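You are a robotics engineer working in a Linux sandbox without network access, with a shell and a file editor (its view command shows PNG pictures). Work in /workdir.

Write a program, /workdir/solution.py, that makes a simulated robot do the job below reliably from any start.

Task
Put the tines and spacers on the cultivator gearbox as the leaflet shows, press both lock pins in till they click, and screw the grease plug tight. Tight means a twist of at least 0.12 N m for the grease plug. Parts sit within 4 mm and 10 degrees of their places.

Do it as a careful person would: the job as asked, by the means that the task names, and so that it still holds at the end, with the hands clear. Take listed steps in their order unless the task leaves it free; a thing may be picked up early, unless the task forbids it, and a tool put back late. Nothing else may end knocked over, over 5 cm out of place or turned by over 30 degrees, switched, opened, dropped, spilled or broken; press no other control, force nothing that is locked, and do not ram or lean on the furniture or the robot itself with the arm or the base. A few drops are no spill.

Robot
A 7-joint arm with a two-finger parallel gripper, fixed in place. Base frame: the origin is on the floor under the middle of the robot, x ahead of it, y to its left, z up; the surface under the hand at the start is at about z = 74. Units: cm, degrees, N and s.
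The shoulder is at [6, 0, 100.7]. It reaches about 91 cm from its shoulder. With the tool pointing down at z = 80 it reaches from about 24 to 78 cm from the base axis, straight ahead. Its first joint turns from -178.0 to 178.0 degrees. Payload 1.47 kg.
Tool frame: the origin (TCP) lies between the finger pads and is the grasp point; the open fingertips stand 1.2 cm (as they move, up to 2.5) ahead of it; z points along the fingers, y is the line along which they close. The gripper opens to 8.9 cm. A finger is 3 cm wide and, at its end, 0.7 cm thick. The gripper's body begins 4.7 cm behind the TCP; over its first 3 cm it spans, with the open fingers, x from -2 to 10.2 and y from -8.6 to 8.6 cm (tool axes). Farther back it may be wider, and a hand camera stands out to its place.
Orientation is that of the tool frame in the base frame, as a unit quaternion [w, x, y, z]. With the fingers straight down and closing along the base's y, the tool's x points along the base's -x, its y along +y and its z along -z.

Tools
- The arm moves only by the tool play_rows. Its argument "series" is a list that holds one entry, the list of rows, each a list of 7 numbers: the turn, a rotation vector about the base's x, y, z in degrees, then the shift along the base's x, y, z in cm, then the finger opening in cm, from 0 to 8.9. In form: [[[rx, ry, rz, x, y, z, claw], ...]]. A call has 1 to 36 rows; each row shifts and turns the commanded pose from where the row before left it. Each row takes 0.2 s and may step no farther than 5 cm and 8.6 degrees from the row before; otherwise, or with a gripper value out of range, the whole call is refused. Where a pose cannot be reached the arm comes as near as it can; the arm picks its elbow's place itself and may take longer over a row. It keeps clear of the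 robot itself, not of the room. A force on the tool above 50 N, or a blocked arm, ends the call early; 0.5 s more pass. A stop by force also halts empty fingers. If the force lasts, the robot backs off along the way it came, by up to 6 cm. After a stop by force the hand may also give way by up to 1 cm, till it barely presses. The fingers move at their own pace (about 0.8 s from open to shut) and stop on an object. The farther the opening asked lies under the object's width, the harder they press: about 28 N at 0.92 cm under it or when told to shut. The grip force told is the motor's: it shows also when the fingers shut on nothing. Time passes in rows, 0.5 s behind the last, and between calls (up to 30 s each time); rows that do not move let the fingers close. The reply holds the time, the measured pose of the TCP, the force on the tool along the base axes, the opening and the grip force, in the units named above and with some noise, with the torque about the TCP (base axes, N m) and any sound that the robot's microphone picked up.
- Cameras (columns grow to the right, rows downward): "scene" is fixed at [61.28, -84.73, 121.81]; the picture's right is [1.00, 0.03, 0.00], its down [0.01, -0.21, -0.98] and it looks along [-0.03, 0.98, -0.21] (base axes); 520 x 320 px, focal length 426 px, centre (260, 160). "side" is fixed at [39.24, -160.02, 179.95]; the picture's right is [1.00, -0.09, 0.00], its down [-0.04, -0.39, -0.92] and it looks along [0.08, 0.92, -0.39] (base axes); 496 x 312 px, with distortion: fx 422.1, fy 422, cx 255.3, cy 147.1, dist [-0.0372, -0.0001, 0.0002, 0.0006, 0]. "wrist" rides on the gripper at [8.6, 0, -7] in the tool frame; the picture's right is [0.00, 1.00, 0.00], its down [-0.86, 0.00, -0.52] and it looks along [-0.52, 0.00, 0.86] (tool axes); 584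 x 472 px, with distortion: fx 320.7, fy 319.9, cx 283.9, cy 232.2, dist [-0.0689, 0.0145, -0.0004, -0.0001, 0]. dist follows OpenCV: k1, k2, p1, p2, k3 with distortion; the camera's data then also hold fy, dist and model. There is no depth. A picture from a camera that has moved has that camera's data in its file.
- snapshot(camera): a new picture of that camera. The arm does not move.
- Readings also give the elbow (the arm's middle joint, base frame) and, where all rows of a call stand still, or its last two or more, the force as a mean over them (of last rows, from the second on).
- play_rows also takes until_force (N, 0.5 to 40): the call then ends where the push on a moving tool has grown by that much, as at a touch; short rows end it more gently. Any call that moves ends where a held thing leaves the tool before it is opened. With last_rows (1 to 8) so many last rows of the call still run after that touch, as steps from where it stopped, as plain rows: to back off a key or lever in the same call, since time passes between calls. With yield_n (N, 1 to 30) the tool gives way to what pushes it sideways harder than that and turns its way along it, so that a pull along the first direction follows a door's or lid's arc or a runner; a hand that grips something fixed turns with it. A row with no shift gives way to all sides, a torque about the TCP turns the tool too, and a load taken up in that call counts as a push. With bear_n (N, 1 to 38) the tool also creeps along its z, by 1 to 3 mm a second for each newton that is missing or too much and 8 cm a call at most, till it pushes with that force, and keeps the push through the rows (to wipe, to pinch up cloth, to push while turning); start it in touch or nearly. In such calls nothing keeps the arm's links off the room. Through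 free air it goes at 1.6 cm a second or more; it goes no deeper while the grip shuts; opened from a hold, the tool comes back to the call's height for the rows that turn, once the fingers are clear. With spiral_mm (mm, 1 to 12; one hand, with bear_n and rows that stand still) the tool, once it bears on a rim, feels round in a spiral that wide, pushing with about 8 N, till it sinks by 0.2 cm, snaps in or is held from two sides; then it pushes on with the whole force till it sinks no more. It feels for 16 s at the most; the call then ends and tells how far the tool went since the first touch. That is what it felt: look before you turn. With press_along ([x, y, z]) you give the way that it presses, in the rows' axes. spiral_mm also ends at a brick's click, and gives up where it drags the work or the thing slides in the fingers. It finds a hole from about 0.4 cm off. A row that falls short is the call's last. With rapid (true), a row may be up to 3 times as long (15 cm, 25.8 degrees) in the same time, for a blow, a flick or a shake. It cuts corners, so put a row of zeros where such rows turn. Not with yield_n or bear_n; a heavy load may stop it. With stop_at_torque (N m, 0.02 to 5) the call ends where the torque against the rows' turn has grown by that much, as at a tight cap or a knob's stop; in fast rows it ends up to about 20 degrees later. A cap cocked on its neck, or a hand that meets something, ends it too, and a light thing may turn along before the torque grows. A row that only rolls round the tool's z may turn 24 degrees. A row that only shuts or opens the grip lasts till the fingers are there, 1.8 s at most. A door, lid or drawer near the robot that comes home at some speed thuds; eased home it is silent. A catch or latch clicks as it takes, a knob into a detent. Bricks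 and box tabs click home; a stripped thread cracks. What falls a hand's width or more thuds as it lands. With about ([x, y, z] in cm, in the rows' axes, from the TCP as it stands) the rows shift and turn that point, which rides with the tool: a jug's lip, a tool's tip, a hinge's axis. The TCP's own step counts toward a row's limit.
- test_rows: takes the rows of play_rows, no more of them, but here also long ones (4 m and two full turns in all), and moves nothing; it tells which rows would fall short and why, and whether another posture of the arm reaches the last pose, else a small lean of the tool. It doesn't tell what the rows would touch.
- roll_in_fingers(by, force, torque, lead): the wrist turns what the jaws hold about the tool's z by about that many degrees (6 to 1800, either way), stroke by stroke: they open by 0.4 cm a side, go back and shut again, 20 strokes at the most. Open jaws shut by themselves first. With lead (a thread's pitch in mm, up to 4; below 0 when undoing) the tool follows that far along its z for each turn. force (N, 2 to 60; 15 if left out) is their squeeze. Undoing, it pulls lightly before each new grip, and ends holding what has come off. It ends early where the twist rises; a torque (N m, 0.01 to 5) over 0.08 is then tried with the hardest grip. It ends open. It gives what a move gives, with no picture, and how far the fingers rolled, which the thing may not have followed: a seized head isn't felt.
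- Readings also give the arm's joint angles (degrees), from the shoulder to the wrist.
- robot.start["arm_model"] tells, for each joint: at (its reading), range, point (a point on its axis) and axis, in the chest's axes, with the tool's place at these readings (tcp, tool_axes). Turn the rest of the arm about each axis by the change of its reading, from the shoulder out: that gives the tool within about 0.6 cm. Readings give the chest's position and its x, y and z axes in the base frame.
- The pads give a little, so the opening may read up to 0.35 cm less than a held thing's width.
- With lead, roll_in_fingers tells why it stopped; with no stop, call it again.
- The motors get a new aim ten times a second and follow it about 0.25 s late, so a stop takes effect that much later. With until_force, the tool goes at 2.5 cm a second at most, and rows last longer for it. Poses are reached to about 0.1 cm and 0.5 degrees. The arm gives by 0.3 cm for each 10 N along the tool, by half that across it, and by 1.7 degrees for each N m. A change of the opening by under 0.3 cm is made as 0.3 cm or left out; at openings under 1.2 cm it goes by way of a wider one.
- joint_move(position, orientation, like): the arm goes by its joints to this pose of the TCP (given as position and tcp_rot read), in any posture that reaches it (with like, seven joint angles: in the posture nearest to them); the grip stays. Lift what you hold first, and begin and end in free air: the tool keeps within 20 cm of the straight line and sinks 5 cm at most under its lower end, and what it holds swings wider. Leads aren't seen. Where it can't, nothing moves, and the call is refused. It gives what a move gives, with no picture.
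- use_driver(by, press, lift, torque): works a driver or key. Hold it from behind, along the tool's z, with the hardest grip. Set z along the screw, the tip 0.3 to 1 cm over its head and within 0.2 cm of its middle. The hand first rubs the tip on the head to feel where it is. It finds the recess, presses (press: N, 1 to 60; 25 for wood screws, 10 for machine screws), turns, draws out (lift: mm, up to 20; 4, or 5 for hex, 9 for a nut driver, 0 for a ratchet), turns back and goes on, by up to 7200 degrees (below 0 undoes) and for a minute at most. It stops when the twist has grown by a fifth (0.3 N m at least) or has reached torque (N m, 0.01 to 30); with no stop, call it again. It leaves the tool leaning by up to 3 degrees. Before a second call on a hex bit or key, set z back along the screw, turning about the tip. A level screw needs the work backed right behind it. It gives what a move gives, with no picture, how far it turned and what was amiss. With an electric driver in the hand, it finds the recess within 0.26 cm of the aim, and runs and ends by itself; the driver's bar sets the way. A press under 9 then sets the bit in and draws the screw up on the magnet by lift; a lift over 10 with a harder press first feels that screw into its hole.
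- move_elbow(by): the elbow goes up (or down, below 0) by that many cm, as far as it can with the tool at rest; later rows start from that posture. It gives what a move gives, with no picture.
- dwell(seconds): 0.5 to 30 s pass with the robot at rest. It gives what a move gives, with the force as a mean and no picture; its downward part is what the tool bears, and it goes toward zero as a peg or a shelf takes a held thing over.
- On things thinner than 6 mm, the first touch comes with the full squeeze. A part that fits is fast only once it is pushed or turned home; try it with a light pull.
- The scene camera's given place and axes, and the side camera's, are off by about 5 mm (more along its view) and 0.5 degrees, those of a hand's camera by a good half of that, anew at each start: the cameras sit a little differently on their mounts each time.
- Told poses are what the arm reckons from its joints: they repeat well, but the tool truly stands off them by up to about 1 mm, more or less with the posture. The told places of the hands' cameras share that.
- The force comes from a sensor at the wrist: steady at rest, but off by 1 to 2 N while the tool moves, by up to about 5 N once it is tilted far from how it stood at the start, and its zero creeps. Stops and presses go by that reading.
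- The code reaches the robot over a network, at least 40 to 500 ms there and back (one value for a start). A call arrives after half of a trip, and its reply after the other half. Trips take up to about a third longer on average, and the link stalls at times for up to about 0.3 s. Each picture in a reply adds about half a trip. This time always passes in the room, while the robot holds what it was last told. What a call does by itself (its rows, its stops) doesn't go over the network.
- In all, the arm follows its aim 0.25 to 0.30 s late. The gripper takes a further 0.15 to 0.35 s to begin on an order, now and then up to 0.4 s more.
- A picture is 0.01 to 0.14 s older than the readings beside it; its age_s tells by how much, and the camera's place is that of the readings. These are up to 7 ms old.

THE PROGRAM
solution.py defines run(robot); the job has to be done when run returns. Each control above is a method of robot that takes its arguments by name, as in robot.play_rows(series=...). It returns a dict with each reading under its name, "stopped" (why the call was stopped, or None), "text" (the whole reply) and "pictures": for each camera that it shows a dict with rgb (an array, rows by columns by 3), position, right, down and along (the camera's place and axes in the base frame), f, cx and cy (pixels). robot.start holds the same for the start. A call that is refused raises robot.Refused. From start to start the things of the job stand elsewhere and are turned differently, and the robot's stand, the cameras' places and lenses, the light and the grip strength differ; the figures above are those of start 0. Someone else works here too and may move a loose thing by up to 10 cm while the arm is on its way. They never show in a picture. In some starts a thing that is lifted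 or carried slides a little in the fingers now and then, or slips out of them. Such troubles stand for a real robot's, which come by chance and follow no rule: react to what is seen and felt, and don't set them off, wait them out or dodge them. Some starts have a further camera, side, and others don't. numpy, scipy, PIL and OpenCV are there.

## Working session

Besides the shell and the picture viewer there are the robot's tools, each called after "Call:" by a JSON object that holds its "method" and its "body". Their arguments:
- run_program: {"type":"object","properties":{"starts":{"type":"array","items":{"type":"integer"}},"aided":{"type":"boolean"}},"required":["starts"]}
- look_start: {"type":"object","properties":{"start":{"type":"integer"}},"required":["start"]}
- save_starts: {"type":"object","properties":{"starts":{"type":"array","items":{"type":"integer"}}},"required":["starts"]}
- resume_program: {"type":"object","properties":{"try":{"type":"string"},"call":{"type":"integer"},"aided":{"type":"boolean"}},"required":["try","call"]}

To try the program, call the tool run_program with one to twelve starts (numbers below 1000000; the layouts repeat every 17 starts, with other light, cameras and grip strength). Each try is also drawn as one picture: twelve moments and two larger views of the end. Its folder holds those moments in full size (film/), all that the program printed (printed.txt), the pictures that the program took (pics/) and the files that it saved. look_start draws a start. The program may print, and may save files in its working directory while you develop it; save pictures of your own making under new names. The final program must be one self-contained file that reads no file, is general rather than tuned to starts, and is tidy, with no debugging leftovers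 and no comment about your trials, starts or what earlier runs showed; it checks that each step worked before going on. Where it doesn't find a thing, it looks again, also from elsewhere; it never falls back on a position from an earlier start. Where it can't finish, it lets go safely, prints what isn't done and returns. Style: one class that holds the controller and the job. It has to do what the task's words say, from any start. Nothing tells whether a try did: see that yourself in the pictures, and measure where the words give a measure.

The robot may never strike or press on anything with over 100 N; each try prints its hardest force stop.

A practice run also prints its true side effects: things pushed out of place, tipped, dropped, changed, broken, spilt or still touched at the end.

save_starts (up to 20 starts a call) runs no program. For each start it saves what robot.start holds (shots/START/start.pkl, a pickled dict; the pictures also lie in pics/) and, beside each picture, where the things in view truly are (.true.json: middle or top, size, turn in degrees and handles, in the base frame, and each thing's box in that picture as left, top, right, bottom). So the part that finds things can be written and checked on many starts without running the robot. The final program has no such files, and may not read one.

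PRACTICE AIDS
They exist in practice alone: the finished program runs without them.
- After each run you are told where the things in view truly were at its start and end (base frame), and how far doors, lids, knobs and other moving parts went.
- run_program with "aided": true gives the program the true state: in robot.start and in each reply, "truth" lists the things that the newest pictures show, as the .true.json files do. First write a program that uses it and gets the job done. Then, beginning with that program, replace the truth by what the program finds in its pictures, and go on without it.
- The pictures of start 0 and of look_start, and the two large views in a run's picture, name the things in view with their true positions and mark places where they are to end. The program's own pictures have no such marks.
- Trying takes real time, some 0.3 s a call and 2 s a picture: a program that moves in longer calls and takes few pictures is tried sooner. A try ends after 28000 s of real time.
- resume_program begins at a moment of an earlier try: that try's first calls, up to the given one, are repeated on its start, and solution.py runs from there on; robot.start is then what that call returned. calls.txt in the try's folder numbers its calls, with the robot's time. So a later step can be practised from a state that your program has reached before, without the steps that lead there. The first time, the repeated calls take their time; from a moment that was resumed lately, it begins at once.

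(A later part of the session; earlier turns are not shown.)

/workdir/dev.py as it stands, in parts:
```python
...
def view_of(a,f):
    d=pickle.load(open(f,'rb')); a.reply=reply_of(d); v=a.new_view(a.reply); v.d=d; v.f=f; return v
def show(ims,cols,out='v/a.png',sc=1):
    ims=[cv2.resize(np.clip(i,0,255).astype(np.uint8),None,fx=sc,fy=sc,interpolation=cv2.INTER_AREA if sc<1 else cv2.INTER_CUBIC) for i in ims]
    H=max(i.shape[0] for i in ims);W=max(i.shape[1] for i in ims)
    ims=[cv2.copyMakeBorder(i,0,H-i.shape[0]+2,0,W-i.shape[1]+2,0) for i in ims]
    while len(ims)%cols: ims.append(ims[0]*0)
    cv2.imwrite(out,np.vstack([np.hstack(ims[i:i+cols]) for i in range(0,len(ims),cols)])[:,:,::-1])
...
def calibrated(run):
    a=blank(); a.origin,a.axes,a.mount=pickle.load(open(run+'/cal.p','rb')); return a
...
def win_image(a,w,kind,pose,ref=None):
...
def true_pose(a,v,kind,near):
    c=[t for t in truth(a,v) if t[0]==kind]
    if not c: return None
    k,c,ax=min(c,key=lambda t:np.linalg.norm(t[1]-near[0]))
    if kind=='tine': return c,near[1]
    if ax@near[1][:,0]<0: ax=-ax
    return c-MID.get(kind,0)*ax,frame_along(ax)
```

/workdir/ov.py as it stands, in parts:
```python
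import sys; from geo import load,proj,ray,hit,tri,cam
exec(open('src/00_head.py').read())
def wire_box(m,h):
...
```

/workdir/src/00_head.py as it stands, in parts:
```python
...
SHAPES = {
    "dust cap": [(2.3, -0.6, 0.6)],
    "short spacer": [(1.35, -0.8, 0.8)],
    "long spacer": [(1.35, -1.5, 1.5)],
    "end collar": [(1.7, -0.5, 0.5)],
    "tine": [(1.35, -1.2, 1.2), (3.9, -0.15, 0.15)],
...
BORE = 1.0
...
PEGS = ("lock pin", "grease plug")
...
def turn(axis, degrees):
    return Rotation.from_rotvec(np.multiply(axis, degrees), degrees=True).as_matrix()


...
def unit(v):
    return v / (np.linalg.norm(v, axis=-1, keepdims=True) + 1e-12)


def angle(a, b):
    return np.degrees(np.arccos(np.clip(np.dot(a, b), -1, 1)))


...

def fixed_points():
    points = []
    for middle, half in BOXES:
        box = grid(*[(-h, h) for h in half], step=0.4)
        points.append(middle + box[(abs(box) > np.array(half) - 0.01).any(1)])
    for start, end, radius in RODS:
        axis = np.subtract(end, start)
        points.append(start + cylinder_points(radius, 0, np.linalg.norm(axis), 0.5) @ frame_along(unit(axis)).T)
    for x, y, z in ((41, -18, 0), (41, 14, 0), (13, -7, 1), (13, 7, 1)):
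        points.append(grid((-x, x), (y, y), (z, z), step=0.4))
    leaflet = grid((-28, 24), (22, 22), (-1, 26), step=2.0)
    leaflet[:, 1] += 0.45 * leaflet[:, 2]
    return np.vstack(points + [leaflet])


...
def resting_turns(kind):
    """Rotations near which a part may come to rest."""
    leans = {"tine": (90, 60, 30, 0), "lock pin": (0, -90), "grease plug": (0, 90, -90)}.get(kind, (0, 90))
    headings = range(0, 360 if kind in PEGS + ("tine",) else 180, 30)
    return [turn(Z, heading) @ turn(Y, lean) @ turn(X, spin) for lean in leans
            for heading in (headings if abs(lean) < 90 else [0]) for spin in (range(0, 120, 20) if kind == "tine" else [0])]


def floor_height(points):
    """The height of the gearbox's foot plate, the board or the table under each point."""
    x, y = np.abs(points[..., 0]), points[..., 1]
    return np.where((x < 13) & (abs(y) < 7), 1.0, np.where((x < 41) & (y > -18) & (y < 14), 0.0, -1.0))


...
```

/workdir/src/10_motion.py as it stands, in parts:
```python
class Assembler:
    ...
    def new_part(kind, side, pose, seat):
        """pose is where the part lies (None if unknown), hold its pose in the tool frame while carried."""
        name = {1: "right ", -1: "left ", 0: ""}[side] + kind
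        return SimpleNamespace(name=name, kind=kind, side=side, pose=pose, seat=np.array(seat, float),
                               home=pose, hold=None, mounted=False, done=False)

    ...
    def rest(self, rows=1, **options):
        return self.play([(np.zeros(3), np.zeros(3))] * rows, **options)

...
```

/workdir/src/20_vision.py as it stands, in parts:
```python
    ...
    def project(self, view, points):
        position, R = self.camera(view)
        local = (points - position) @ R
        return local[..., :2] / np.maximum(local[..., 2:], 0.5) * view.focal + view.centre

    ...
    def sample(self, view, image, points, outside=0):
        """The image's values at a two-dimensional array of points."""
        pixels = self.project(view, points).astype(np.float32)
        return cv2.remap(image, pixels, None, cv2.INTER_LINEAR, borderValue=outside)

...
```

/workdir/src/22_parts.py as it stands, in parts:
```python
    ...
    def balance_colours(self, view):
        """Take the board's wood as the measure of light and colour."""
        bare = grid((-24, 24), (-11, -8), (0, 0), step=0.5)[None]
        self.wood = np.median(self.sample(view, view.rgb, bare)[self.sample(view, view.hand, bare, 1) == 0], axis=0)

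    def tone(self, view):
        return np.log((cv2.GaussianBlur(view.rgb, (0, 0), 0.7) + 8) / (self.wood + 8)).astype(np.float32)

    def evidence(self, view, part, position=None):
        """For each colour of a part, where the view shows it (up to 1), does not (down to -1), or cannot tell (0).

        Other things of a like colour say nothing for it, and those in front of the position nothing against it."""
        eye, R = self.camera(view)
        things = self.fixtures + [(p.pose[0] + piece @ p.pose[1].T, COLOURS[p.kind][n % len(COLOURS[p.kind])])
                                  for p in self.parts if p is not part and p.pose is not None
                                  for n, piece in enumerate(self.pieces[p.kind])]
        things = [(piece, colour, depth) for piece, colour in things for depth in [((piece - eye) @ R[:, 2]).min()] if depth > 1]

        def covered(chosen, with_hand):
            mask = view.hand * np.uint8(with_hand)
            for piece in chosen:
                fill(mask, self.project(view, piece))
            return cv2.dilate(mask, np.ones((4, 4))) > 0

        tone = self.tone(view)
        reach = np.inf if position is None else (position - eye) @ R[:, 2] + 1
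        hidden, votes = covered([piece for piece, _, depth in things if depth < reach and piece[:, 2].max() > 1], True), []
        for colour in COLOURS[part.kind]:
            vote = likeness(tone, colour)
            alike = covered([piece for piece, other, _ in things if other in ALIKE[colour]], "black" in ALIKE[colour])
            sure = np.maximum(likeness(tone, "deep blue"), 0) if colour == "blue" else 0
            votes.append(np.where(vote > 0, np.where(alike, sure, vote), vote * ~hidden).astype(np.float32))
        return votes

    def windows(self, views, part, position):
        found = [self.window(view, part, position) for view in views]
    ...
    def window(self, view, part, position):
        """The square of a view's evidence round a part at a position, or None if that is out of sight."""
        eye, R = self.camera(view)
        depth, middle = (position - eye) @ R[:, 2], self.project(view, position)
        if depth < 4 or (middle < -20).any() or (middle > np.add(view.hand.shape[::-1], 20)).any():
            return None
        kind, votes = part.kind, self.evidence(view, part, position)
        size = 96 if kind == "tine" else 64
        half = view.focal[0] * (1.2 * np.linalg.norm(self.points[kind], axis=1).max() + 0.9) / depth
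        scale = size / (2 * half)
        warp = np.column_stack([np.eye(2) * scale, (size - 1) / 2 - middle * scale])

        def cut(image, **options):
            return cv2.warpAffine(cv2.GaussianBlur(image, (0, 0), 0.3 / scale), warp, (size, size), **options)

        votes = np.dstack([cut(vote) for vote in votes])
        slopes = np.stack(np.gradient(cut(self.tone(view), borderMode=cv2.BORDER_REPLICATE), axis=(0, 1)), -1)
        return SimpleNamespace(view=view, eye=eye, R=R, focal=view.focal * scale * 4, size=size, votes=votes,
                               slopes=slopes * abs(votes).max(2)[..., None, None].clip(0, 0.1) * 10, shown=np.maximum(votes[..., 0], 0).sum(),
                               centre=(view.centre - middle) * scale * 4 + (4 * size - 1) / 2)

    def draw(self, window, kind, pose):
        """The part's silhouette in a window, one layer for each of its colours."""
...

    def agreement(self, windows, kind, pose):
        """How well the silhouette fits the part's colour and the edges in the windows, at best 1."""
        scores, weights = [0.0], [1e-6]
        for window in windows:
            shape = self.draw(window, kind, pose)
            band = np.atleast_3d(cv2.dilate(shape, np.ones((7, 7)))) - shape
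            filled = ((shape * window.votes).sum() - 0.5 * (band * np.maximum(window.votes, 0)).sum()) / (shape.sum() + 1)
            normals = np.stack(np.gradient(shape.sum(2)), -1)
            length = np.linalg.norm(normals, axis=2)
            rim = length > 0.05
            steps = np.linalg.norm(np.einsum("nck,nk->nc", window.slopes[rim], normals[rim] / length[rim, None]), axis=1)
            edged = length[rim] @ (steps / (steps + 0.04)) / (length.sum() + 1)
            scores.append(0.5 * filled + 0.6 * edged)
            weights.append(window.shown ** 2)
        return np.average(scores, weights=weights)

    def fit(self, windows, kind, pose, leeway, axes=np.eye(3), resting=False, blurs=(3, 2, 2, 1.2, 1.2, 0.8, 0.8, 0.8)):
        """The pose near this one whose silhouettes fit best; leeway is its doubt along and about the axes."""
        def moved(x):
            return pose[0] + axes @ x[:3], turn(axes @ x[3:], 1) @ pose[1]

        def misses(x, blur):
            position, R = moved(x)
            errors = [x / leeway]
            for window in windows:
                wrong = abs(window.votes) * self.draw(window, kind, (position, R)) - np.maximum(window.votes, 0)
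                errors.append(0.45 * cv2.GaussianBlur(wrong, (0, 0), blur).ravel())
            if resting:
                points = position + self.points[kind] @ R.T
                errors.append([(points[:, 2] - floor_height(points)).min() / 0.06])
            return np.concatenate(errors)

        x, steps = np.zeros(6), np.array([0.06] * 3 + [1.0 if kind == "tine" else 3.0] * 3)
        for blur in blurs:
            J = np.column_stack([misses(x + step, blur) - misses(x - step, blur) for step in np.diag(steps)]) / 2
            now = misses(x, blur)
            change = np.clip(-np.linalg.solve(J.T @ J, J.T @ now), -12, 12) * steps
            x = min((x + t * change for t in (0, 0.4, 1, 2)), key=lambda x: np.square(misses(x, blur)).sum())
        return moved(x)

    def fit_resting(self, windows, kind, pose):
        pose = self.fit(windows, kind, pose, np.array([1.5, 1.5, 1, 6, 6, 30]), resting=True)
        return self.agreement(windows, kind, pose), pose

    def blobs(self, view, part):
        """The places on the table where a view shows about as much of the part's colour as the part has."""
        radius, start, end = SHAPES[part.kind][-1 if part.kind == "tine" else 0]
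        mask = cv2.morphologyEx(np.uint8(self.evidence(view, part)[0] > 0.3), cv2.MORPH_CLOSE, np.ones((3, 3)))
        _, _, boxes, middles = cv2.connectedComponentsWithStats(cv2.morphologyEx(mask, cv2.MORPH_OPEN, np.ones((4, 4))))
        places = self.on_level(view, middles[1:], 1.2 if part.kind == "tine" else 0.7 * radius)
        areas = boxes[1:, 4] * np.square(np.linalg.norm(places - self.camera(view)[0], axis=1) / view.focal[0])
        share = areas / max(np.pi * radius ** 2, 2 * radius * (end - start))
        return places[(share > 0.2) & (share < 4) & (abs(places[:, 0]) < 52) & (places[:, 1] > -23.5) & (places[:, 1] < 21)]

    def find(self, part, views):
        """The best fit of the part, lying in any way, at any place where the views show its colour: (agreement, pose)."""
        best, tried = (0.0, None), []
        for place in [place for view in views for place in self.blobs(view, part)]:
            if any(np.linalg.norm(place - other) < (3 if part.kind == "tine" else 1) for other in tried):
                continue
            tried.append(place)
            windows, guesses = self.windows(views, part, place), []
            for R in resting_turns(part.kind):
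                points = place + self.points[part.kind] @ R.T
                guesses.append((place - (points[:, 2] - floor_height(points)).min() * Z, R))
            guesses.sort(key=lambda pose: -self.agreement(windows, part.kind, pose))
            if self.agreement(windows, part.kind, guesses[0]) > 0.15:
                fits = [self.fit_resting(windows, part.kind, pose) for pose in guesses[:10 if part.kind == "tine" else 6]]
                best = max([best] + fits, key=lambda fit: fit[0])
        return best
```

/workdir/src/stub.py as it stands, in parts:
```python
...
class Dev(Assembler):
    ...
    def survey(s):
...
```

View /workdir/start0/pics/000_scene.png

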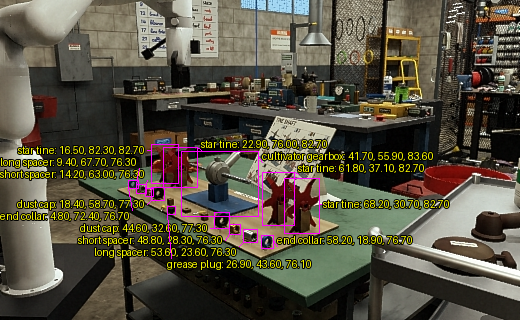

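```bash
cd /workdir && cat t4.py t6.py t7.py t_plan.py t_peg.py pk.py; cat src/surv.py; ls runs | tail -40; ls runs/016_start3 | head -80
```

```text
from dev import *
mode=sys.argv[1]; rng=np.random.default_rng(0); res={}; ims=[]
for r in sorted(glob.glob('runs/016_*')):
    a=calibrated(r); a.balance_colours(view_of(a,r+'/001_survey.pkl'))
    for f in sorted(glob.glob(r+'/0*_%s*.pkl'%mode)):
        v=view_of(a,f); a.parts=v.d['parts']; a.held=v.d['held']
        if mode=='held': p=a.held; nom=a.held_pose()
        else: p=[p for p in a.parts if p.name.replace(' ','_') in f and not p.mounted][0]; nom=p.pose
        T=true_pose(a,v,p.kind,nom)
        if T is None or np.linalg.norm(T[0]-nom[0])>1.5: continue
        Rt=a.pose[1]; t=time.time()
        if mode=='held':
            d=Rt@(rng.normal(size=3)*(0.25,0,0.25)); start=(nom[0]+d,turn(Rt[:,1],rng.normal()*5)@nom[1])
            W=wins(a,[v],p,start[0]); q=a.fit(W,p.kind,start,np.array([0.3,0.05,0.3,1,8,1]),Rt)
        else:
            start=(T[0]+rng.normal(size=3)*(0.3,0.3,0),turn(Z,rng.normal()*8)@T[1])
            W=wins(a,[v],p,start[0]); q=a.fit(W,p.kind,start,np.array([1,1,0.05 if p.kind=='tine' else 0.5,4,4,30]),resting=p.kind!='tine')
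        e=(q[0]-T[0])@(Rt if mode=='held' else np.eye(3)); an=angle(q[1][:,0],(T if p.kind in PEGS else nom)[1][:,0]) if p.kind!='tine' else np.linalg.norm(rotvec(q[1]@nom[1].T))
        sc=a.agreement(W,p.kind,q); res.setdefault(p.kind,[]).append([*e*10,an,sc,time.time()-t])
        ims.append((np.linalg.norm(e),p.kind,win_image(a,W[0],p.kind,q,T)))
out=[]
for k,x in res.items():
    x=np.array(x); print('%-13s'%k,len(x),'mean mm',x[:,:3].mean(0),'sd',x[:,:3].std(0),'max %.1f'%np.linalg.norm(x[:,:3],axis=1).max(),'ang med %.1f max %.1f'%(np.median(x[:,3]),x[:,3].max()),'score %.2f min %.2f'%(np.median(x[:,4]),x[:,4].min()),'%.2fs'%x[:,5].mean())
    s=sorted([i for i in ims if i[1]==k],key=lambda i:-i[0]); out+=[s[j][2] for j in (0,min(1,len(s)-1),len(s)//2,-1)]
show(out,4)
from dev import *
ims=[]
for r in sorted(glob.glob('runs/015_*')+glob.glob('runs/016_*')):
    a=calibrated(r); vs=[view_of(a,f) for f in sorted(glob.glob(r+'/*survey.pkl'))]; a.balance_colours(vs[0]); out=[]
    for p in a.parts[:11:-1]:
        t=time.time(); sc,q=a.find(p,vs); p.pose=q
        if q is None: out.append('none'); continue
        T=min(filter(None,[true_pose(a,v,p.kind,q) for v in vs]),key=lambda T:np.linalg.norm(T[0]-q[0]))
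        out.append('%.2f e%s a%2.0f z%+.1f %.0fs'%(sc,((q[0]-T[0])*10).round(0),angle(q[1][:,0],T[1][:,0]),q[1][2,0],time.time()-t))
        W=a.windows(vs,p,q[0]); ims.append(win_image(a,W[0],p.kind,q)[:,200:])
    print(r[8:],' | '.join(out))
    if len(sys.argv)>1:
        out=[]
        for k in SHAPES:
            if k!='tine': out.append('%s %.2f'%(k[:3],a.find(a.new_part(k,0,None,(0,0,0)),vs)[0]))
        print('      false:',' '.join(out))
show(ims,12,'v/b.png',0.7)
from dev import *
ims=[]
for r,fs in (('runs/015_start29',('008','003','005')),('runs/015_start18',('008','004','005')),('runs/016_start3',('072','073','075'))):
    a=calibrated(r)
    for f in fs:
        v=view_of(a,glob.glob(r+'/'+f+'*.pkl')[0]); T=[t for t in truth(a,v) if t[0]=='grease plug']
        if not T: continue
        k,c,ax=T[0]; m=a.project(v,c); h=320*2.5/np.linalg.norm(c-a.camera(v)[0]); s=150/h
        im=cv2.warpAffine(v.rgb,np.column_stack([np.eye(2)*s,150-m*s]),(300,300),flags=cv2.INTER_CUBIC); im=255*(np.clip(im,0,255)/200)**0.6
        mask=np.zeros((300,300),np.uint8)
        if r.endswith('29') and ax[0]<0: ax=-ax
        for p in a.pieces[k]: fill(mask,(a.project(v,c+0.5*ax+p@frame_along(-ax).T)-m)*s+150)
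        ims+=[im[::-1,::-1],outline(im,mask)[::-1,::-1]]
show(ims,6)
import pickle,time,sys,json
exec(open('solution.py').read())
class R: pass
for st in map(int,sys.argv[1:]):
    r=R(); r.start=pickle.load(open(f'shots/{st}/start.pkl','rb'))
    th=json.load(open(f'shots/{st}/pics/000_wrist.true.json'))['things']
    a=Assembler(r)
    caps=[t for t in th if t['name']=='dust cap']; yaw=caps[0]['yaw']+90; a.axes=turn(Z,yaw)
    o=np.mean([c['centre'] for c in caps],0)+a.axes@[0,14.45,-2.3]; b=np.round(a.axes.T@o); b[2]=75; b[1]-=1.5; a.origin=a.axes@b
    print('==',st,a.axes.T@(a.joint_points[0]-a.origin))
    def d(p): 
        R=p[1]; return 'lean %2.0f h %4.0f'%(angle(-R[:,2],Z),np.degrees(np.arctan2(R[1,0]+R[0,1],R[0,0]-R[1,1])))+' '+str(a.posture(p).round().astype(int)[[3,5,6]])
    for p in a.parts[:12]:
        t=time.time(); pl=a.plan_fitting(p)
        print(p.name,'%.2f'%pl.cost,(pl.hold[0],d(pl.pick),d(pl.put)) if pl.cost<99 else '','%.2fs'%(time.time()-t))
        p.pose=(p.seat,np.eye(3))
import sys; sts=list(map(int,sys.argv[1:])); sys.argv=['x']; exec(open('t_plan.py').read())
import glob
def setup(st):
    r=R(); r.start=pickle.load(open(f'shots/{st}/start.pkl','rb'))
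    th=json.load(open(f'shots/{st}/pics/000_wrist.true.json'))['things']
    a=Assembler(r)
    caps=[t for t in th if t['name']=='dust cap']; yaw=caps[0]['yaw']+90; a.axes=turn(Z,yaw)
    o=np.mean([c['centre'] for c in caps],0)+a.axes@[0,14.45,-2.3]; b=np.round(a.axes.T@o); b[2]=75; b[1]-=1.5; a.origin=a.axes@b
    L=[]
    for f in glob.glob(f'shots/{st}/pics/*.true.json'):
        for t in json.load(open(f))['things']:
            if t['name'] in PEGS:
                c=a.axes.T@(t['centre']-a.origin)
                if not any(np.linalg.norm(c-l[1])<0.3 for l in L): L.append((t['name'],c,turn(Z,t['yaw']-yaw)@turn(X,-t['tilt'])@Z))
    return a,L
def d(a,p): 
    R=p[1]; return 'lean %2.0f h %4.0f'%(angle(-R[:,2],Z),np.degrees(np.arctan2(R[1,0]+R[0,1],R[0,0]-R[1,1])))+' '+str(a.posture(p).round().astype(int)[[3,5,6]])
for st in sts:
  a,L=setup(st); print('==',st)
  for sg in (1,-1):
    pins=sorted([l for l in L if l[0]=='lock pin'],key=lambda l:-l[1][0])
    for p,l in zip(a.parts[12:14],pins): p.pose=(l[1]+1.1*sg*l[2]+0.03*Z,frame_along(-sg*l[2]))
    for l in L:
        if l[0]!='lock pin': s2=sg if abs(l[2][2])<0.7 else 1; a.parts[14].pose=(l[1]+0.5*s2*l[2],frame_along(-s2*l[2]))
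    for p in a.parts[12:]:
        if p.pose is None or (sg<0 and abs(p.pose[1][2,0])>0.7): continue
        t=time.time(); pl=a.plan_fitting(p,a.finished_obstacles(p)); txt='fit'
        if pl.cost>3.5: txt='aside(%.1f)'%pl.cost; pl=a.plan(p,a.rest_places(p),[2*Z])
        print('  ',p.name[:10],p.pose[0].round(1),txt,'%.2f'%pl.cost,*((round(90+rotvec(pl.hold.R)[1]),pl.hold.at[0],d(a,pl.pick),'->',d(a,pl.put),pl.place[0][:2]) if pl.cost<99 else ()),'%.1fs'%(time.time()-t))
import sys,pickle,cv2,numpy as np
# pk.py out cols scale files.pkl...
out,cols,sc=sys.argv[1],int(sys.argv[2]),float(sys.argv[3]); ims=[]
for f in sys.argv[4:]:
    d=pickle.load(open(f,'rb')); im=d['pic']['rgb'][::-1,::-1,::-1].copy()
    im=cv2.resize(im,None,fx=sc,fy=sc,interpolation=cv2.INTER_CUBIC if sc>1 else cv2.INTER_AREA)
    cv2.putText(im,f[5:-4],(4,14),0,0.45,(0,255,255),1); ims.append(im)
while len(ims)%cols: ims.append(ims[0]*0)
cv2.imwrite(out,np.vstack([np.hstack(ims[i:i+cols]) for i in range(0,len(ims),cols)]))
def run(robot):
    d=Dev(robot); d.survey()
    pickle.dump(robot.start,open('start.pkl','wb'))
    for p in d.parts[12:]:
        if p.pose is None: continue
        for R in (hand(90,-31),):
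            c=p.pose[0]; pos=np.array([c[0],c[1]-3.8,14.0 if c[1]<-8 else 24.0])
            pos[1]=min(pos[1],-13) if c[1]<-8 else pos[1]-8
            if c[1]>-8: pos[0]=9
            if d.strain((pos,R))<9: d.travel((pos,R)); d.snap('near')
003_start0
004_start0
005_start10
005_start7
005_start9
006_start9
007_start0
008_start9
009_start9
010_start9
011_start9
012_start0
012_start9
013_start0
014_start0
014_start1
014_start2
015_start18
015_start20
015_start21
015_start22
015_start23
015_start24
015_start25
015_start28
015_start29
015_start30
015_start32
015_start33
016_start10
016_start11
016_start15
016_start2
016_start3
016_start5
016_start6
016_start8
001_survey.pkl
002_survey.pkl
003_survey.pkl
004_survey.pkl
005_survey.pkl
006_locate_right_lock_pin.pkl
007_lifted_right_lock_pin.pkl
008_held_right_lock_pin.pkl
009_left_right_lock_pin.pkl
010_locate_right_lock_pin.pkl
011_locate_left_lock_pin.pkl
012_lifted_left_lock_pin.pkl
013_held_left_lock_pin.pkl
014_left_left_lock_pin.pkl
015_locate_left_lock_pin.pkl
016_locate_right_dust_cap.pkl
017_lifted_right_dust_cap.pkl
018_held_right_dust_cap.pkl
019_left_right_dust_cap.pkl
020_locate_left_dust_cap.pkl
021_lifted_left_dust_cap.pkl
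022_held_left_dust_cap.pkl
023_left_left_dust_cap.pkl
024_locate_right_short_spacer.pkl
025_lifted_right_short_spacer.pkl
026_held_right_short_spacer.pkl
027_left_right_short_spacer.pkl
028_locate_left_short_spacer.pkl
029_lifted_left_short_spacer.pkl
030_held_left_short_spacer.pkl
031_left_left_short_spacer.pkl
032_locate_right_tine.pkl
033_lifted_right_tine.pkl
034_held_right_tine.pkl
035_left_right_tine.pkl
036_locate_left_tine.pkl
037_lifted_left_tine.pkl
038_held_left_tine.pkl
039_left_left_tine.pkl
040_locate_right_long_spacer.pkl
041_lifted_right_long_spacer.pkl
042_held_right_long_spacer.pkl
043_left_right_long_spacer.pkl
044_locate_left_long_spacer.pkl
045_lifted_left_long_spacer.pkl
046_held_left_long_spacer.pkl
047_left_left_long_spacer.pkl
048_locate_right_tine.pkl
049_lifted_right_tine.pkl
050_held_right_tine.pkl
051_left_right_tine.pkl
052_locate_left_tine.pkl
053_lifted_left_tine.pkl
054_held_left_tine.pkl
055_left_left_tine.pkl
056_locate_right_end_collar.pkl
057_lifted_right_end_collar.pkl
058_held_right_end_collar.pkl
059_left_right_end_collar.pkl
060_locate_left_end_collar.pkl
061_lifted_left_end_collar.pkl
062_held_left_end_collar.pkl
063_left_left_end_collar.pkl
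064_locate_right_lock_pin.pkl
065_lifted_right_lock_pin.pkl
066_held_right_lock_pin.pkl
067_left_right_lock_pin.pkl
068_locate_left_lock_pin.pkl
069_lifted_left_lock_pin.pkl
070_held_left_lock_pin.pkl
071_left_left_lock_pin.pkl
072_locate_grease_plug.pkl
073_lifted_grease_plug.pkl
074_held_grease_plug.pkl
075_left_grease_plug.pkl
cal.p
calls.txt
film
film.png
pics
```

```bash
cd /workdir && python3 pk.py v/a.png 3 0.85 runs/016_start3/{001,002,003,032,034,064,066,072,075}*.pkl
```

```text
(no output)
```

View /workdir/v/a.png

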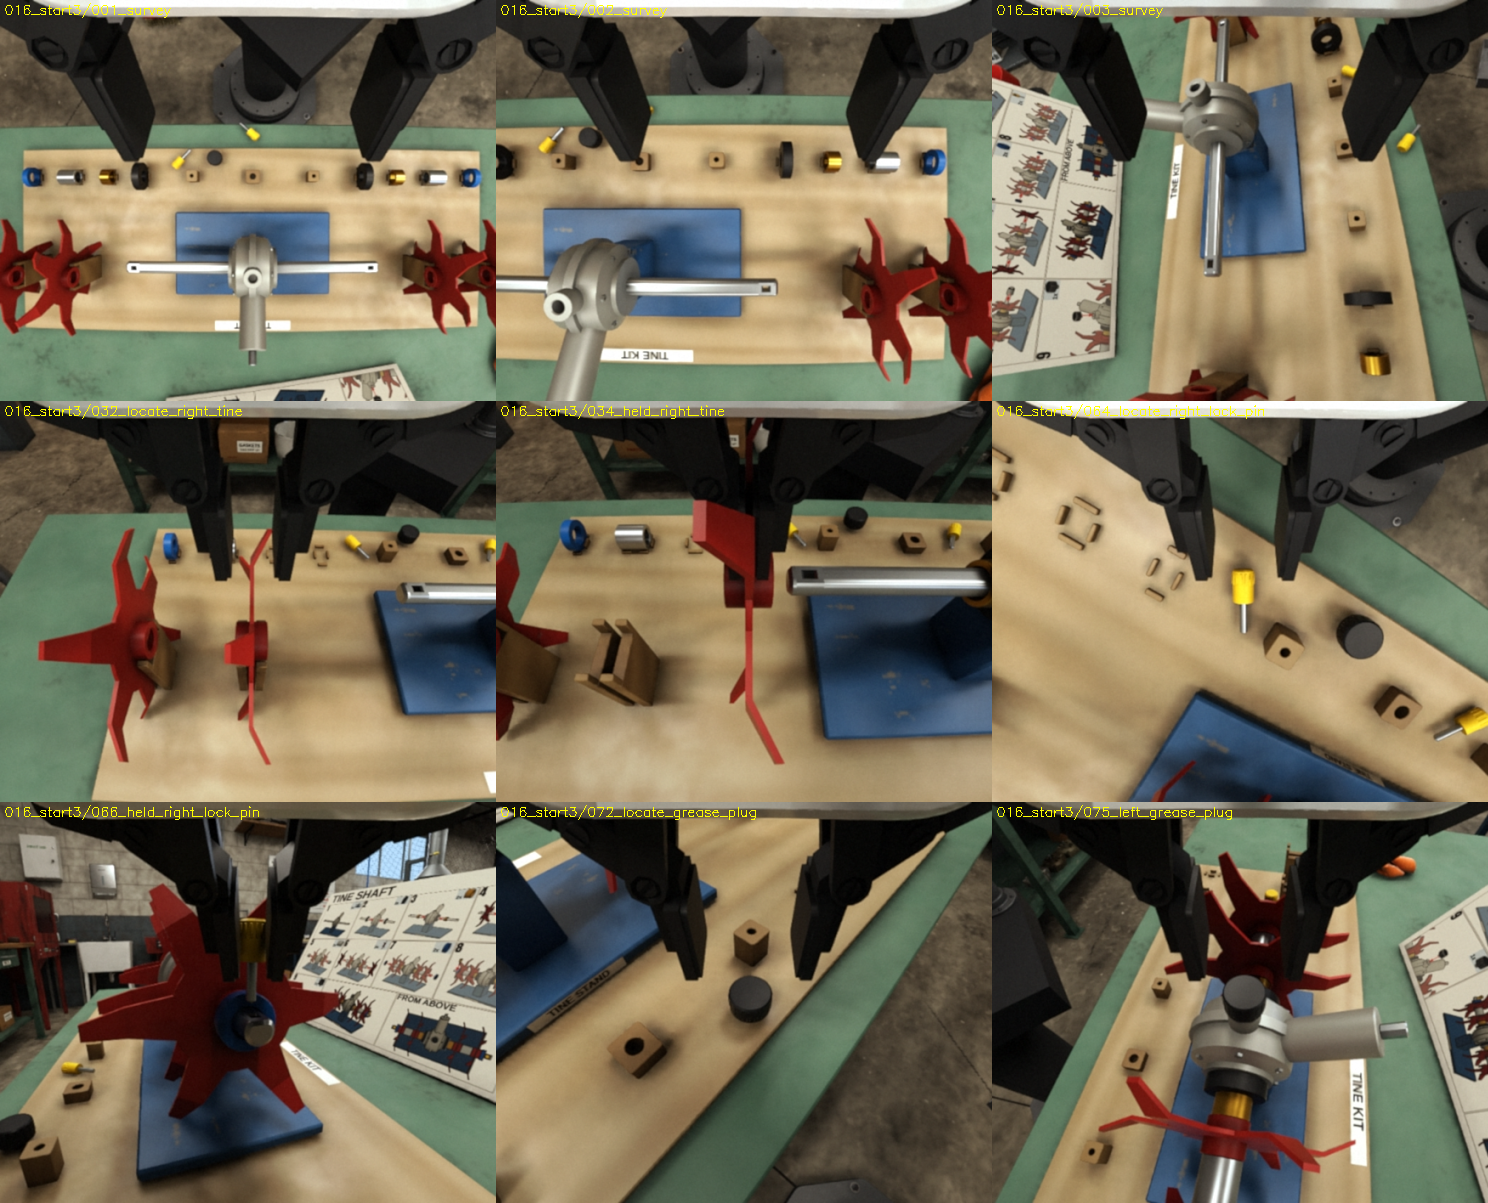

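```bash
cd /workdir && time python3 t6.py
```

```text
_start18 0.89 e[-0. -0.  7.] a75 z+0.3 3s | 0.81 e[0. 1. 1.] a 3 z+0.1 1s | 0.79 e[-1.  1.  1.] a 4 z+0.1 1s
_start20 0.92 e[ 0. -1. -0.] a 2 z-1.0 5s | 0.78 e[ 0. -2. -0.] a 3 z+0.0 1s | 0.75 e[-0. -1.  0.] a 1 z+0.0 1s
_start21 0.84 e[ 1. -1.  7.] a79 z+0.2 3s | 0.78 e[0. 0. 1.] a 2 z+0.0 1s | 0.75 e[ 2. -0.  1.] a 3 z+0.0 1s
_start22 0.84 e[-1.  0.  7.] a73 z+0.3 2s | 0.78 e[-1.  1.  1.] a 2 z+0.0 1s | 0.75 e[0. 1. 0.] a 5 z+0.1 1s
_start23 0.78 e[-0. -1.  2.] a 6 z+1.0 4s | 0.75 e[0. 0. 1.] a 2 z-0.0 1s | 0.68 e[1. 0. 1.] a 1 z-0.0 1s
_start24 0.85 e[ 1. -1.  2.] a 9 z+1.0 4s | 0.77 e[ 3. -0.  0.] a 2 z-0.0 1s | 0.77 e[2. 1. 0.] a 0 z+0.0 1s
_start25 0.66 e[116. -71.  -9.] a 8 z-1.0 4s | 0.77 e[ 0. -0. -2.] a16 z+0.1 1s | 0.75 e[ 1. -0.  1.] a 3 z+0.0 1s
_start28 0.89 e[ 2. -2.  7.] a73 z+0.3 3s | 0.79 e[ 1. -0.  0.] a 5 z+0.1 1s | 0.63 e[-1. -1.  1.] a 1 z-0.0 1s
_start29 0.96 e[-1.  0.  0.] a 0 z-0.0 3s | 0.75 e[ 0. -0.  1.] a 2 z+0.0 2s | 0.74 e[1. 1. 1.] a 4 z+0.1 1s
_start30 0.70 e[ 3. -1.  0.] a 2 z+1.0 4s | 0.82 e[0. 1. 2.] a 8 z+0.1 2s | 0.72 e[0. 2. 4.] a86 z+1.0 1s
_start32 0.90 e[ 1. -2.  7.] a73 z+0.3 2s | 0.58 e[ 2. -1.  1.] a 3 z+0.0 2s | 0.64 e[22. -6.  4.] a89 z+1.0 1s
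_start33 0.91 e[1. 0. 7.] a71 z+0.3 2s | 0.86 e[-0.  0.  1.] a 1 z+0.0 1s | 0.79 e[0. 0. 1.] a 2 z+0.0 1s
_start10 0.95 e[ 1. -0. -0.] a 1 z-1.0 3s | 0.78 e[1. 1. 1.] a 2 z-0.0 1s | 0.74 e[0. 1. 1.] a 3 z+0.0 1s
_start11 0.88 e[ 0. -1.  8.] a74 z+0.3 3s | 0.80 e[-1. -1.  0.] a 3 z+0.0 1s | 0.65 e[-2. -1.  1.] a 1 z-0.0 1s
_start15 0.90 e[ 1. -3.  3.] a12 z+1.0 3s | 0.72 e[ 1. -2.  1.] a 1 z+0.0 1s | 0.71 e[ 1. -1.  1.] a 2 z-0.0 1s
_start2 0.85 e[1. 1. 7.] a74 z+0.3 8s | 0.84 e[1. 1. 1.] a 2 z+0.0 2s | 0.78 e[1. 1. 1.] a 2 z+0.0 1s
_start3 0.91 e[-0. -2. -0.] a 2 z-1.0 5s | 0.79 e[-1. -2. -0.] a 4 z+0.1 1s | 0.74 e[-1. -2.  0.] a 1 z+0.0 1s
_start5 0.87 e[ 0. -1. -0.] a 3 z-1.0 3s | 0.77 e[ 1. -2.  0.] a 4 z+0.1 1s | 0.71 e[-0. -1.  1.] a 3 z+0.1 1s
_start6 0.79 e[ 2. -1.  1.] a 4 z+1.0 3s | 0.63 e[1. 1. 1.] a 2 z-0.0 1s | 0.63 e[1. 1. 0.] a 1 z-0.0 1s
_start8 0.68 e[ 3. -2.  0.] a 2 z+1.0 3s | 0.81 e[ 0. -0. -2.] a16 z+0.1 1s | 0.80 e[ 1. -0.  1.] a 3 z+0.0 1s
real	2m1.183s
user	1m59.246s
sys	0m1.464s
```

View /workdir/v/b.png

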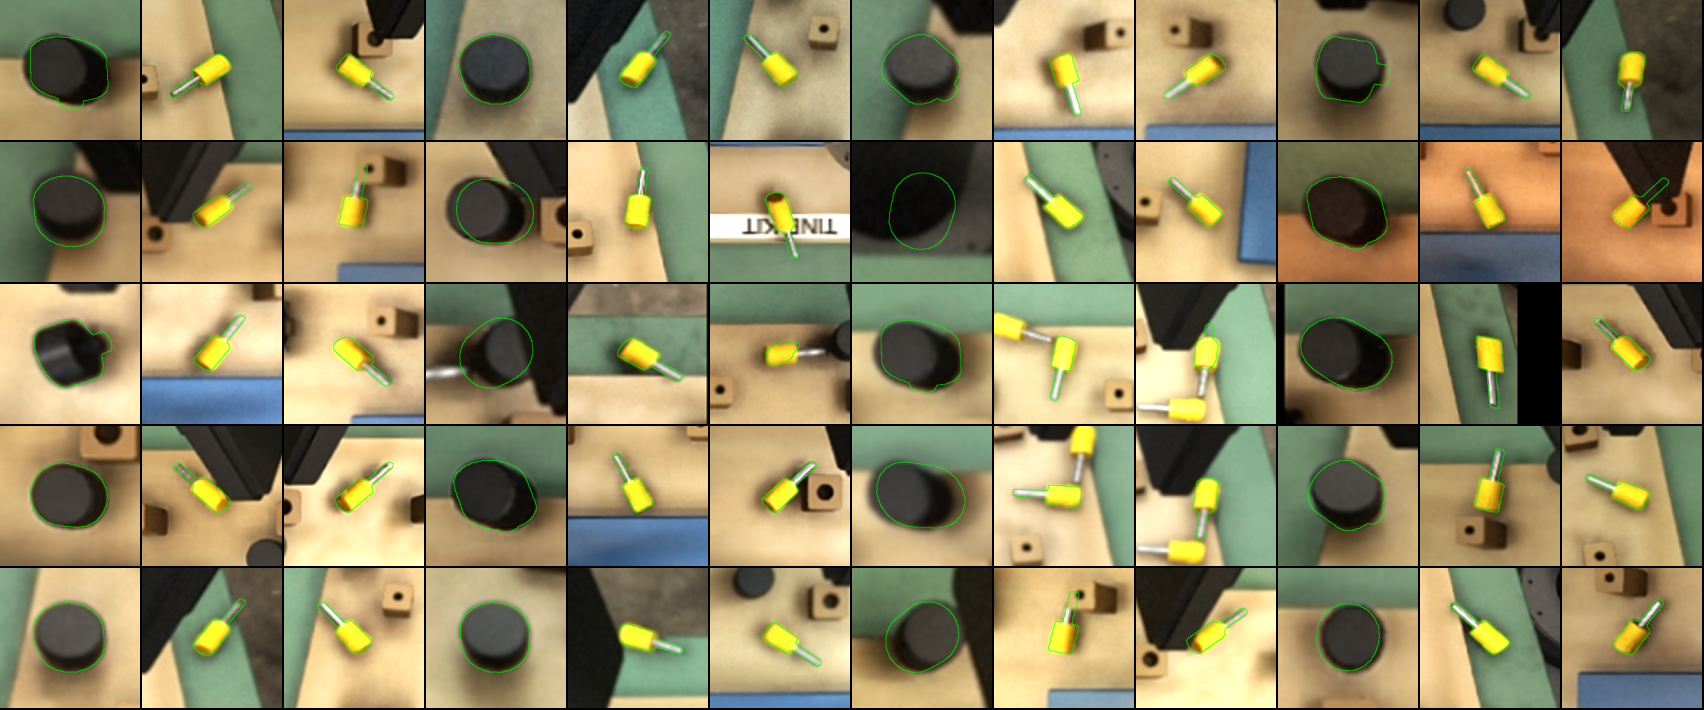

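```bash
cd /workdir && python3 - <<'E'
import re
h=open('src/00_head.py').read()
h=h.replace('''def fixed_points():''','''def seen_edges(kind, eye):
    """Points on the rims and outlines of a round part that an eye sees, and the edges' directions, all in the part's frame."""
    pieces, points, along = SHAPES[kind], [], []
    bores = [] if kind in PEGS else [(BORE, *pieces[0][1:])]
    for radius, start, end in pieces + bores:
        t = np.linspace(0, 2 * np.pi, int(8 + 16 * radius), endpoint=False)
        points += [np.column_stack([0 * t + x, radius * np.cos(t), radius * np.sin(t)]) for x in (start, end)]
        along += [np.column_stack([0 * t, -np.sin(t), np.cos(t)])] * 2
    for (radius, start, end), side in ((piece, side) for piece in pieces for side in (1, -1) if np.hypot(*eye[1:]) > piece[0]):
        t, x = np.arctan2(eye[2], eye[1]) + side * np.arccos(radius / np.hypot(*eye[1:])), np.arange(start + 0.15, end - 0.1, 0.25)
        points.append(np.column_stack([x, 0 * x + radius * np.cos(t), 0 * x + radius * np.sin(t)]))
        along.append(np.tile(X, (len(x), 1)))
    points, along = np.vstack(points), np.vstack(along)
    sight = points[:, None] + unit(eye - points)[:, None] * np.geomspace(0.1, 5, 24)[:, None]
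    x, r = sight[..., 0], np.hypot(sight[..., 1], sight[..., 2])
    solid = np.any([(r < radius - 0.005) & (x > start) & (x < end) for radius, start, end in pieces], axis=0) & (r > BORE * len(bores))
    return points[~solid.any(1)], along[~solid.any(1)]


def fixed_points():''')
h=h.replace('''"grease plug": (0, 90, -90)}''','''"grease plug": (0, 43, 90, -90)}''')
open('src/00_head.py','w').write(h)
p=open('src/22_parts.py').read()
p=p.replace('''        return votes

    def windows''','''        return votes, hidden

    def windows''')
p=p.replace("kind, votes = part.kind, self.evidence(view, part, position)","kind, (votes, hidden) = part.kind, self.evidence(view, part, position)")
p=p.replace("self.evidence(view, part)[0] > 0.3","self.evidence(view, part)[0][0] > 0.3")
p=p.replace('''        slopes = np.stack(np.gradient(cut(self.tone(view), borderMode=cv2.BORDER_REPLICATE), axis=(0, 1)), -1)
''','')
p=p.replace('''slopes=slopes * abs(votes).max(2)[..., None, None].clip(0, 0.1) * 10, shown''','''tone=self.tone(view), hidden=np.uint8(hidden), shown''')
a=p.index("    def agreement"); b=p.index("    def fit(")
p=p[:a]+'''    def agreement(self, windows, kind, pose):
        """How well the silhouette fits the part's colour in the windows, at best 1."""
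        scores, weights = [0.0], [1e-6]
        for window in windows:
            shape = self.draw(window, kind, pose)
            band = np.atleast_3d(cv2.dilate(shape, np.ones((7, 7)))) - shape
            scores.append(((shape * window.votes).sum() - 0.5 * (band * np.maximum(window.votes, 0)).sum()) / (shape.sum() + 1))
            weights.append(window.shown ** 2)
        return np.average(scores, weights=weights)

    def edge_matches(self, window, kind, pose, reach):
        """For points on the part's edges: the point, the nearest sharp edge's pixel and normal, how far that is, and how clear."""
        view, (points, along) = window.view, seen_edges(kind, (window.eye - pose[0]) @ pose[1])
        pixels, ahead = (self.project(view, pose[0] + p @ pose[1].T) for p in (points, points + 0.01 * along))
        free = self.sample(view, window.hidden, (pose[0] + points @ pose[1].T)[None], 1)[0] == 0
        normals, across = unit((ahead - pixels)[:, ::-1] * (1, -1)), np.arange(-9, 9.1, 0.5)
        profiles = cv2.remap(window.tone, np.float32(pixels[:, None] + across[:, None] * normals[:, None]), None, cv2.INTER_LINEAR,
                             borderMode=cv2.BORDER_REPLICATE)
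        slopes = np.linalg.norm(np.gradient(profiles, 0.5, axis=1), axis=2)
        sharp = slopes[:, 5:-5] - (slopes[:, :-10] + slopes[:, 10:]) / 2
        peak = (slopes[:, 5:-5] >= slopes[:, 4:-6]) & (slopes[:, 5:-5] >= slopes[:, 6:-4])
        clear = np.clip(sharp / 0.12, 0, 1) * peak
        best = np.argmax(clear * np.exp(-0.5 * (across[5:-5] / reach) ** 2), axis=1)
        offsets = across[5:-5][best]
        return [a[free] for a in (points, pixels + offsets[:, None] * normals, normals, offsets, clear[np.arange(len(best)), best])]

    def polish(self, windows, kind, pose, leeway, axes=np.eye(3), resting=False):
        """The pose near this one whose edges lie best on those in the windows, and the share of them that do."""
        def moved(x):
            return pose[0] + axes @ x[:3], turn(axes @ x[3:], 1) @ pose[1]

        def misses(x):
            position, R = moved(x)
            errors = [x / leeway] + [weight * ((self.project(view, position + points @ R.T) - pixels) * normals).sum(1)
                                     for view, points, pixels, normals, weight in matches]
            if resting:
                points = position + self.points[kind] @ R.T
                errors.append([(points[:, 2] - floor_height(points)).min() / 0.05])
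            return np.concatenate(errors)

        x = np.zeros(6)
        for reach in (4, 3, 2, 2, 1.5, 1):
            found = [self.edge_matches(window, kind, moved(x), reach) for window in windows]
            matches = [(window.view, *match[:3], 0.5 * np.sqrt(match[4] / (1 + (2 * match[3] / reach) ** 2))) for window, match in zip(windows, found)]
            now = misses(x)
            J = np.column_stack([(misses(x + step) - now) / step.sum() for step in np.diag([0.01] * 3 + [0.5] * 3)])
            x = x - np.linalg.solve(J.T @ J, J.T @ now)
        support = [clear * np.exp(-0.5 * offsets ** 2) for window in windows for *_, offsets, clear in [self.edge_matches(window, kind, moved(x), 1)]]
        return np.concatenate(support + [np.zeros(5)]).mean(), moved(x)

'''+p[b:]
p=p.replace('''        pose = self.fit(windows, kind, pose, np.array([1.5, 1.5, 1, 6, 6, 30]), resting=True)
        return self.agreement(windows, kind, pose), pose
''','''        tilt = 10 if kind == "lock pin" else 1.5
        pose = self.fit(windows, kind, pose, np.array([1.5, 1.5, 1, tilt / 2, tilt / 2, 30]), resting=True, blurs=(3, 2, 2, 1.2, 1.2))
        support, pose = self.polish(windows, kind, pose, np.array([0.5, 0.5, 0.5, tilt, tilt, 15]), resting=True)
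        self.log.append((round(support, 2), round(self.agreement(windows, kind, pose), 2), round(pose[1][2, 0], 1)))
        return 0.65 * support + 0.35 * self.agreement(windows, kind, pose), pose
''')
p=p.replace('''            windows, guesses = self.windows(views, part, place), []
            for R in resting_turns(part.kind):
                points = place + self.points[part.kind] @ R.T
                guesses.append((place - (points[:, 2] - floor_height(points)).min() * Z, R))
            guesses.sort(key=lambda pose: -self.agreement(windows, part.kind, pose))
            if self.agreement(windows, part.kind, guesses[0]) > 0.15:
                fits = [self.fit_resting(windows, part.kind, pose) for pose in guesses[:10 if part.kind == "tine" else 6]]
                best = max([best] + fits, key=lambda fit: fit[0])
''','''            windows = self.windows(views, part, place)
            for turns in resting_turns(part.kind):
                guesses = [self.set_down(part.kind, (place, R)) for R in turns]
                guesses = sorted(((self.agreement(windows, part.kind, pose), pose) for pose in guesses), key=lambda guess: -guess[0])
                fits = [self.fit_resting(windows, part.kind, pose) for score, pose in guesses[:3] if score > 0]
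                best = max([best] + fits, key=lambda fit: fit[0])
''')
p=p.replace('''    def blobs(''','''    def set_down(self, kind, pose):
        """The pose let down, or lifted, till the part touches what it is over."""
        points = pose[0] + self.points[kind] @ pose[1].T
        return pose[0] - (points[:, 2] - floor_height(points)).min() * Z, pose[1]

    def blobs(''')
open('src/22_parts.py','w').write(p)
h=open('src/00_head.py').read()
h=h.replace('''    return [turn(Z, heading) @ turn(Y, lean) @ turn(X, spin) for lean in leans
            for heading in (headings if abs(lean) < 90 else [0]) for spin in (range(0, 120, 20) if kind == "tine" else [0])]''','''    return [[turn(Z, heading) @ turn(Y, lean) @ turn(X, spin) for heading in (headings if abs(lean) < 90 else [0])
             for spin in (range(0, 120, 20) if kind == "tine" else [0])] for lean in leans]''').replace('"""Rotations near which a part may come to rest."""','"""For each way in which a part may come to rest, rotations all round."""')
open('src/00_head.py','w').write(h)
E
cat > t6.py <<'E'
from dev import *
from multiprocessing import Pool
def one(r):
    ims=[]
    a=calibrated(r); vs=[view_of(a,f) for f in sorted(glob.glob(r+'/*survey.pkl'))]; a.balance_colours(vs[0]); out=[]
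    for p in a.parts[:11:-1]:
        a.log=[]
        t=time.time(); sc,q=a.find(p,vs); p.pose=q
        if q is None: out.append('none'); continue
        T=min(filter(None,[true_pose(a,v,p.kind,q) for v in vs]),key=lambda T:np.linalg.norm(T[0]-q[0]))
        alt=max([0.65*l[0]+0.35*l[1] for l in a.log if abs(l[2]-q[1][2,0])>0.35]+[0])
        out.append('%.2f(%.2f) e%s a%2.0f z%+.1f %.0fs'%(sc,alt,((q[0]-T[0])*10).round(0).astype(int),angle(q[1][:,0],T[1][:,0]),q[1][2,0],time.time()-t))
        W=a.windows(vs,p,q[0]); ims.append(win_image(a,W[0],p.kind,q)[:,200:])
    txt=r[10:]+' '+' | '.join(out)
    if len(sys.argv)>1:
        txt+='\n      false: '+' '.join('%s %.2f'%(k[:3],a.find(a.new_part(k,0,None,(0,0,0)),vs)[0]) for k in SHAPES if k!='tine')
    return txt,ims
with Pool(2) as P: res=P.map(one,sorted(glob.glob('runs/015_*')+glob.glob('runs/016_*')))
print('\n'.join(r[0] for r in res)); show(sum((r[1] for r in res),[]),12,'v/b.png',0.7)
E
export OMP_NUM_THREADS=1 OPENBLAS_NUM_THREADS=1; time python3 t6.py
```

```text
tart18 0.83(0.55) e[0 1 0] a 0 z-1.0 3s | 0.63(0.33) e[-1  2  1] a 5 z+0.1 1s | 0.63(0.33) e[0 1 1] a 3 z-0.0 1s
tart20 0.82(0.56) e[ 0 -1  0] a 0 z-1.0 5s | 0.63(0.29) e[ 0 -1  1] a 4 z+0.1 1s | 0.61(0.29) e[ 0 -1  0] a 6 z+0.1 0s
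tart21 0.77(0.49) e[1 0 0] a 0 z-1.0 2s | 0.59(0.25) e[0 0 1] a 3 z+0.1 1s | 0.54(0.25) e[2 0 1] a 6 z+0.1 1s
tart22 0.82(0.55) e[-1  1  0] a 0 z-1.0 2s | 0.62(0.36) e[-2  2  1] a 3 z+0.1 1s | 0.50(0.36) e[20 -5  0] a 6 z-0.1 1s
tart23 0.77(0.51) e[0 0 0] a 0 z-1.0 4s | 0.58(0.25) e[1 1 1] a 4 z-0.1 1s | 0.57(0.25) e[0 0 0] a 2 z+0.0 1s
tart24 0.84(0.56) e[2 0 0] a 0 z-1.0 4s | 0.67(0.41) e[2 0 0] a 1 z-0.0 1s | 0.62(0.36) e[2 0 0] a 1 z+0.0 1s
tart25 0.64(0.45) e[0 0 0] a 0 z-1.0 4s | 0.59(0.30) e[ 1  0 -2] a16 z+0.1 1s | 0.56(0.20) e[ 0 -1  1] a 5 z+0.1 1s
tart28 0.84(0.57) e[ 1 -1  0] a 0 z-1.0 3s | 0.63(0.28) e[ 0 -1  1] a 4 z-0.0 1s | 0.60(0.16) e[ 1 -1  0] a 6 z+0.1 1s
tart29 0.70(0.62) e[-1  0  0] a 0 z-0.0 2s | 0.57(0.26) e[0 1 1] a 5 z+0.1 1s | 0.40(0.24) e[15 18  3] a 9 z+0.1 1s
tart30 0.72(0.51) e[1 1 0] a 0 z-1.0 3s | 0.70(0.42) e[0 1 0] a 1 z-0.0 1s | 0.64(0.34) e[0 1 2] a 5 z+0.1 0s
tart32 0.80(0.57) e[1 0 0] a 0 z-1.0 1s | 0.50(0.36) e[22 -7  1] a 5 z+0.1 1s | 0.37(0.18) e[ -4 -22   2] a 7 z+0.1 1s
tart33 0.84(0.57) e[0 1 0] a 0 z-1.0 3s | 0.66(0.38) e[1 0 1] a 5 z+0.1 1s | 0.65(0.38) e[0 0 1] a 3 z-0.0 0s
tart10 0.86(0.57) e[1 1 0] a 0 z-1.0 2s | 0.66(0.31) e[0 0 1] a 4 z+0.0 1s | 0.62(0.31) e[1 0 1] a 5 z+0.1 0s
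tart11 0.84(0.56) e[-1 -1  0] a 0 z-1.0 2s | 0.68(0.29) e[-2 -1  1] a 3 z+0.0 1s | 0.65(0.23) e[-1 -1  1] a 6 z+0.1 0s
tart15 0.75(0.53) e[ 1 -2  0] a 0 z-1.0 3s | 0.52(0.41) e[ 1 -1  1] a 4 z-0.1 1s | 0.50(0.43) e[22 -7  1] a 9 z+0.1 1s
tart2 0.83(0.53) e[1 1 0] a 0 z-1.0 6s | 0.68(0.29) e[ 5 22  1] a 6 z-0.1 1s | 0.62(0.27) e[2 2 1] a 3 z+0.0 1s
tart3 0.81(0.54) e[-1 -1  0] a 0 z-1.0 5s | 0.64(0.30) e[-1 -2  1] a 4 z+0.1 1s | 0.60(0.30) e[-1 -2  0] a 6 z+0.1 1s
tart5 0.77(0.51) e[ 0 -1  0] a 0 z-1.0 2s | 0.61(0.35) e[-1 -1  0] a 6 z+0.1 1s | 0.54(0.24) e[-1  0  1] a 4 z+0.1 1s
tart6 0.83(0.53) e[1 1 0] a 0 z-1.0 3s | 0.58(0.27) e[1 1 1] a 5 z-0.1 1s | 0.51(0.27) e[1 0 1] a 2 z+0.0 1s
tart8 0.74(0.50) e[1 0 0] a 0 z-1.0 2s | 0.65(0.33) e[ 1  0 -3] a17 z+0.1 1s | 0.64(0.21) e[ 0 -1  1] a 5 z+0.1 1s
real	0m50.360s
user	1m34.818s
sys	0m4.270s
```

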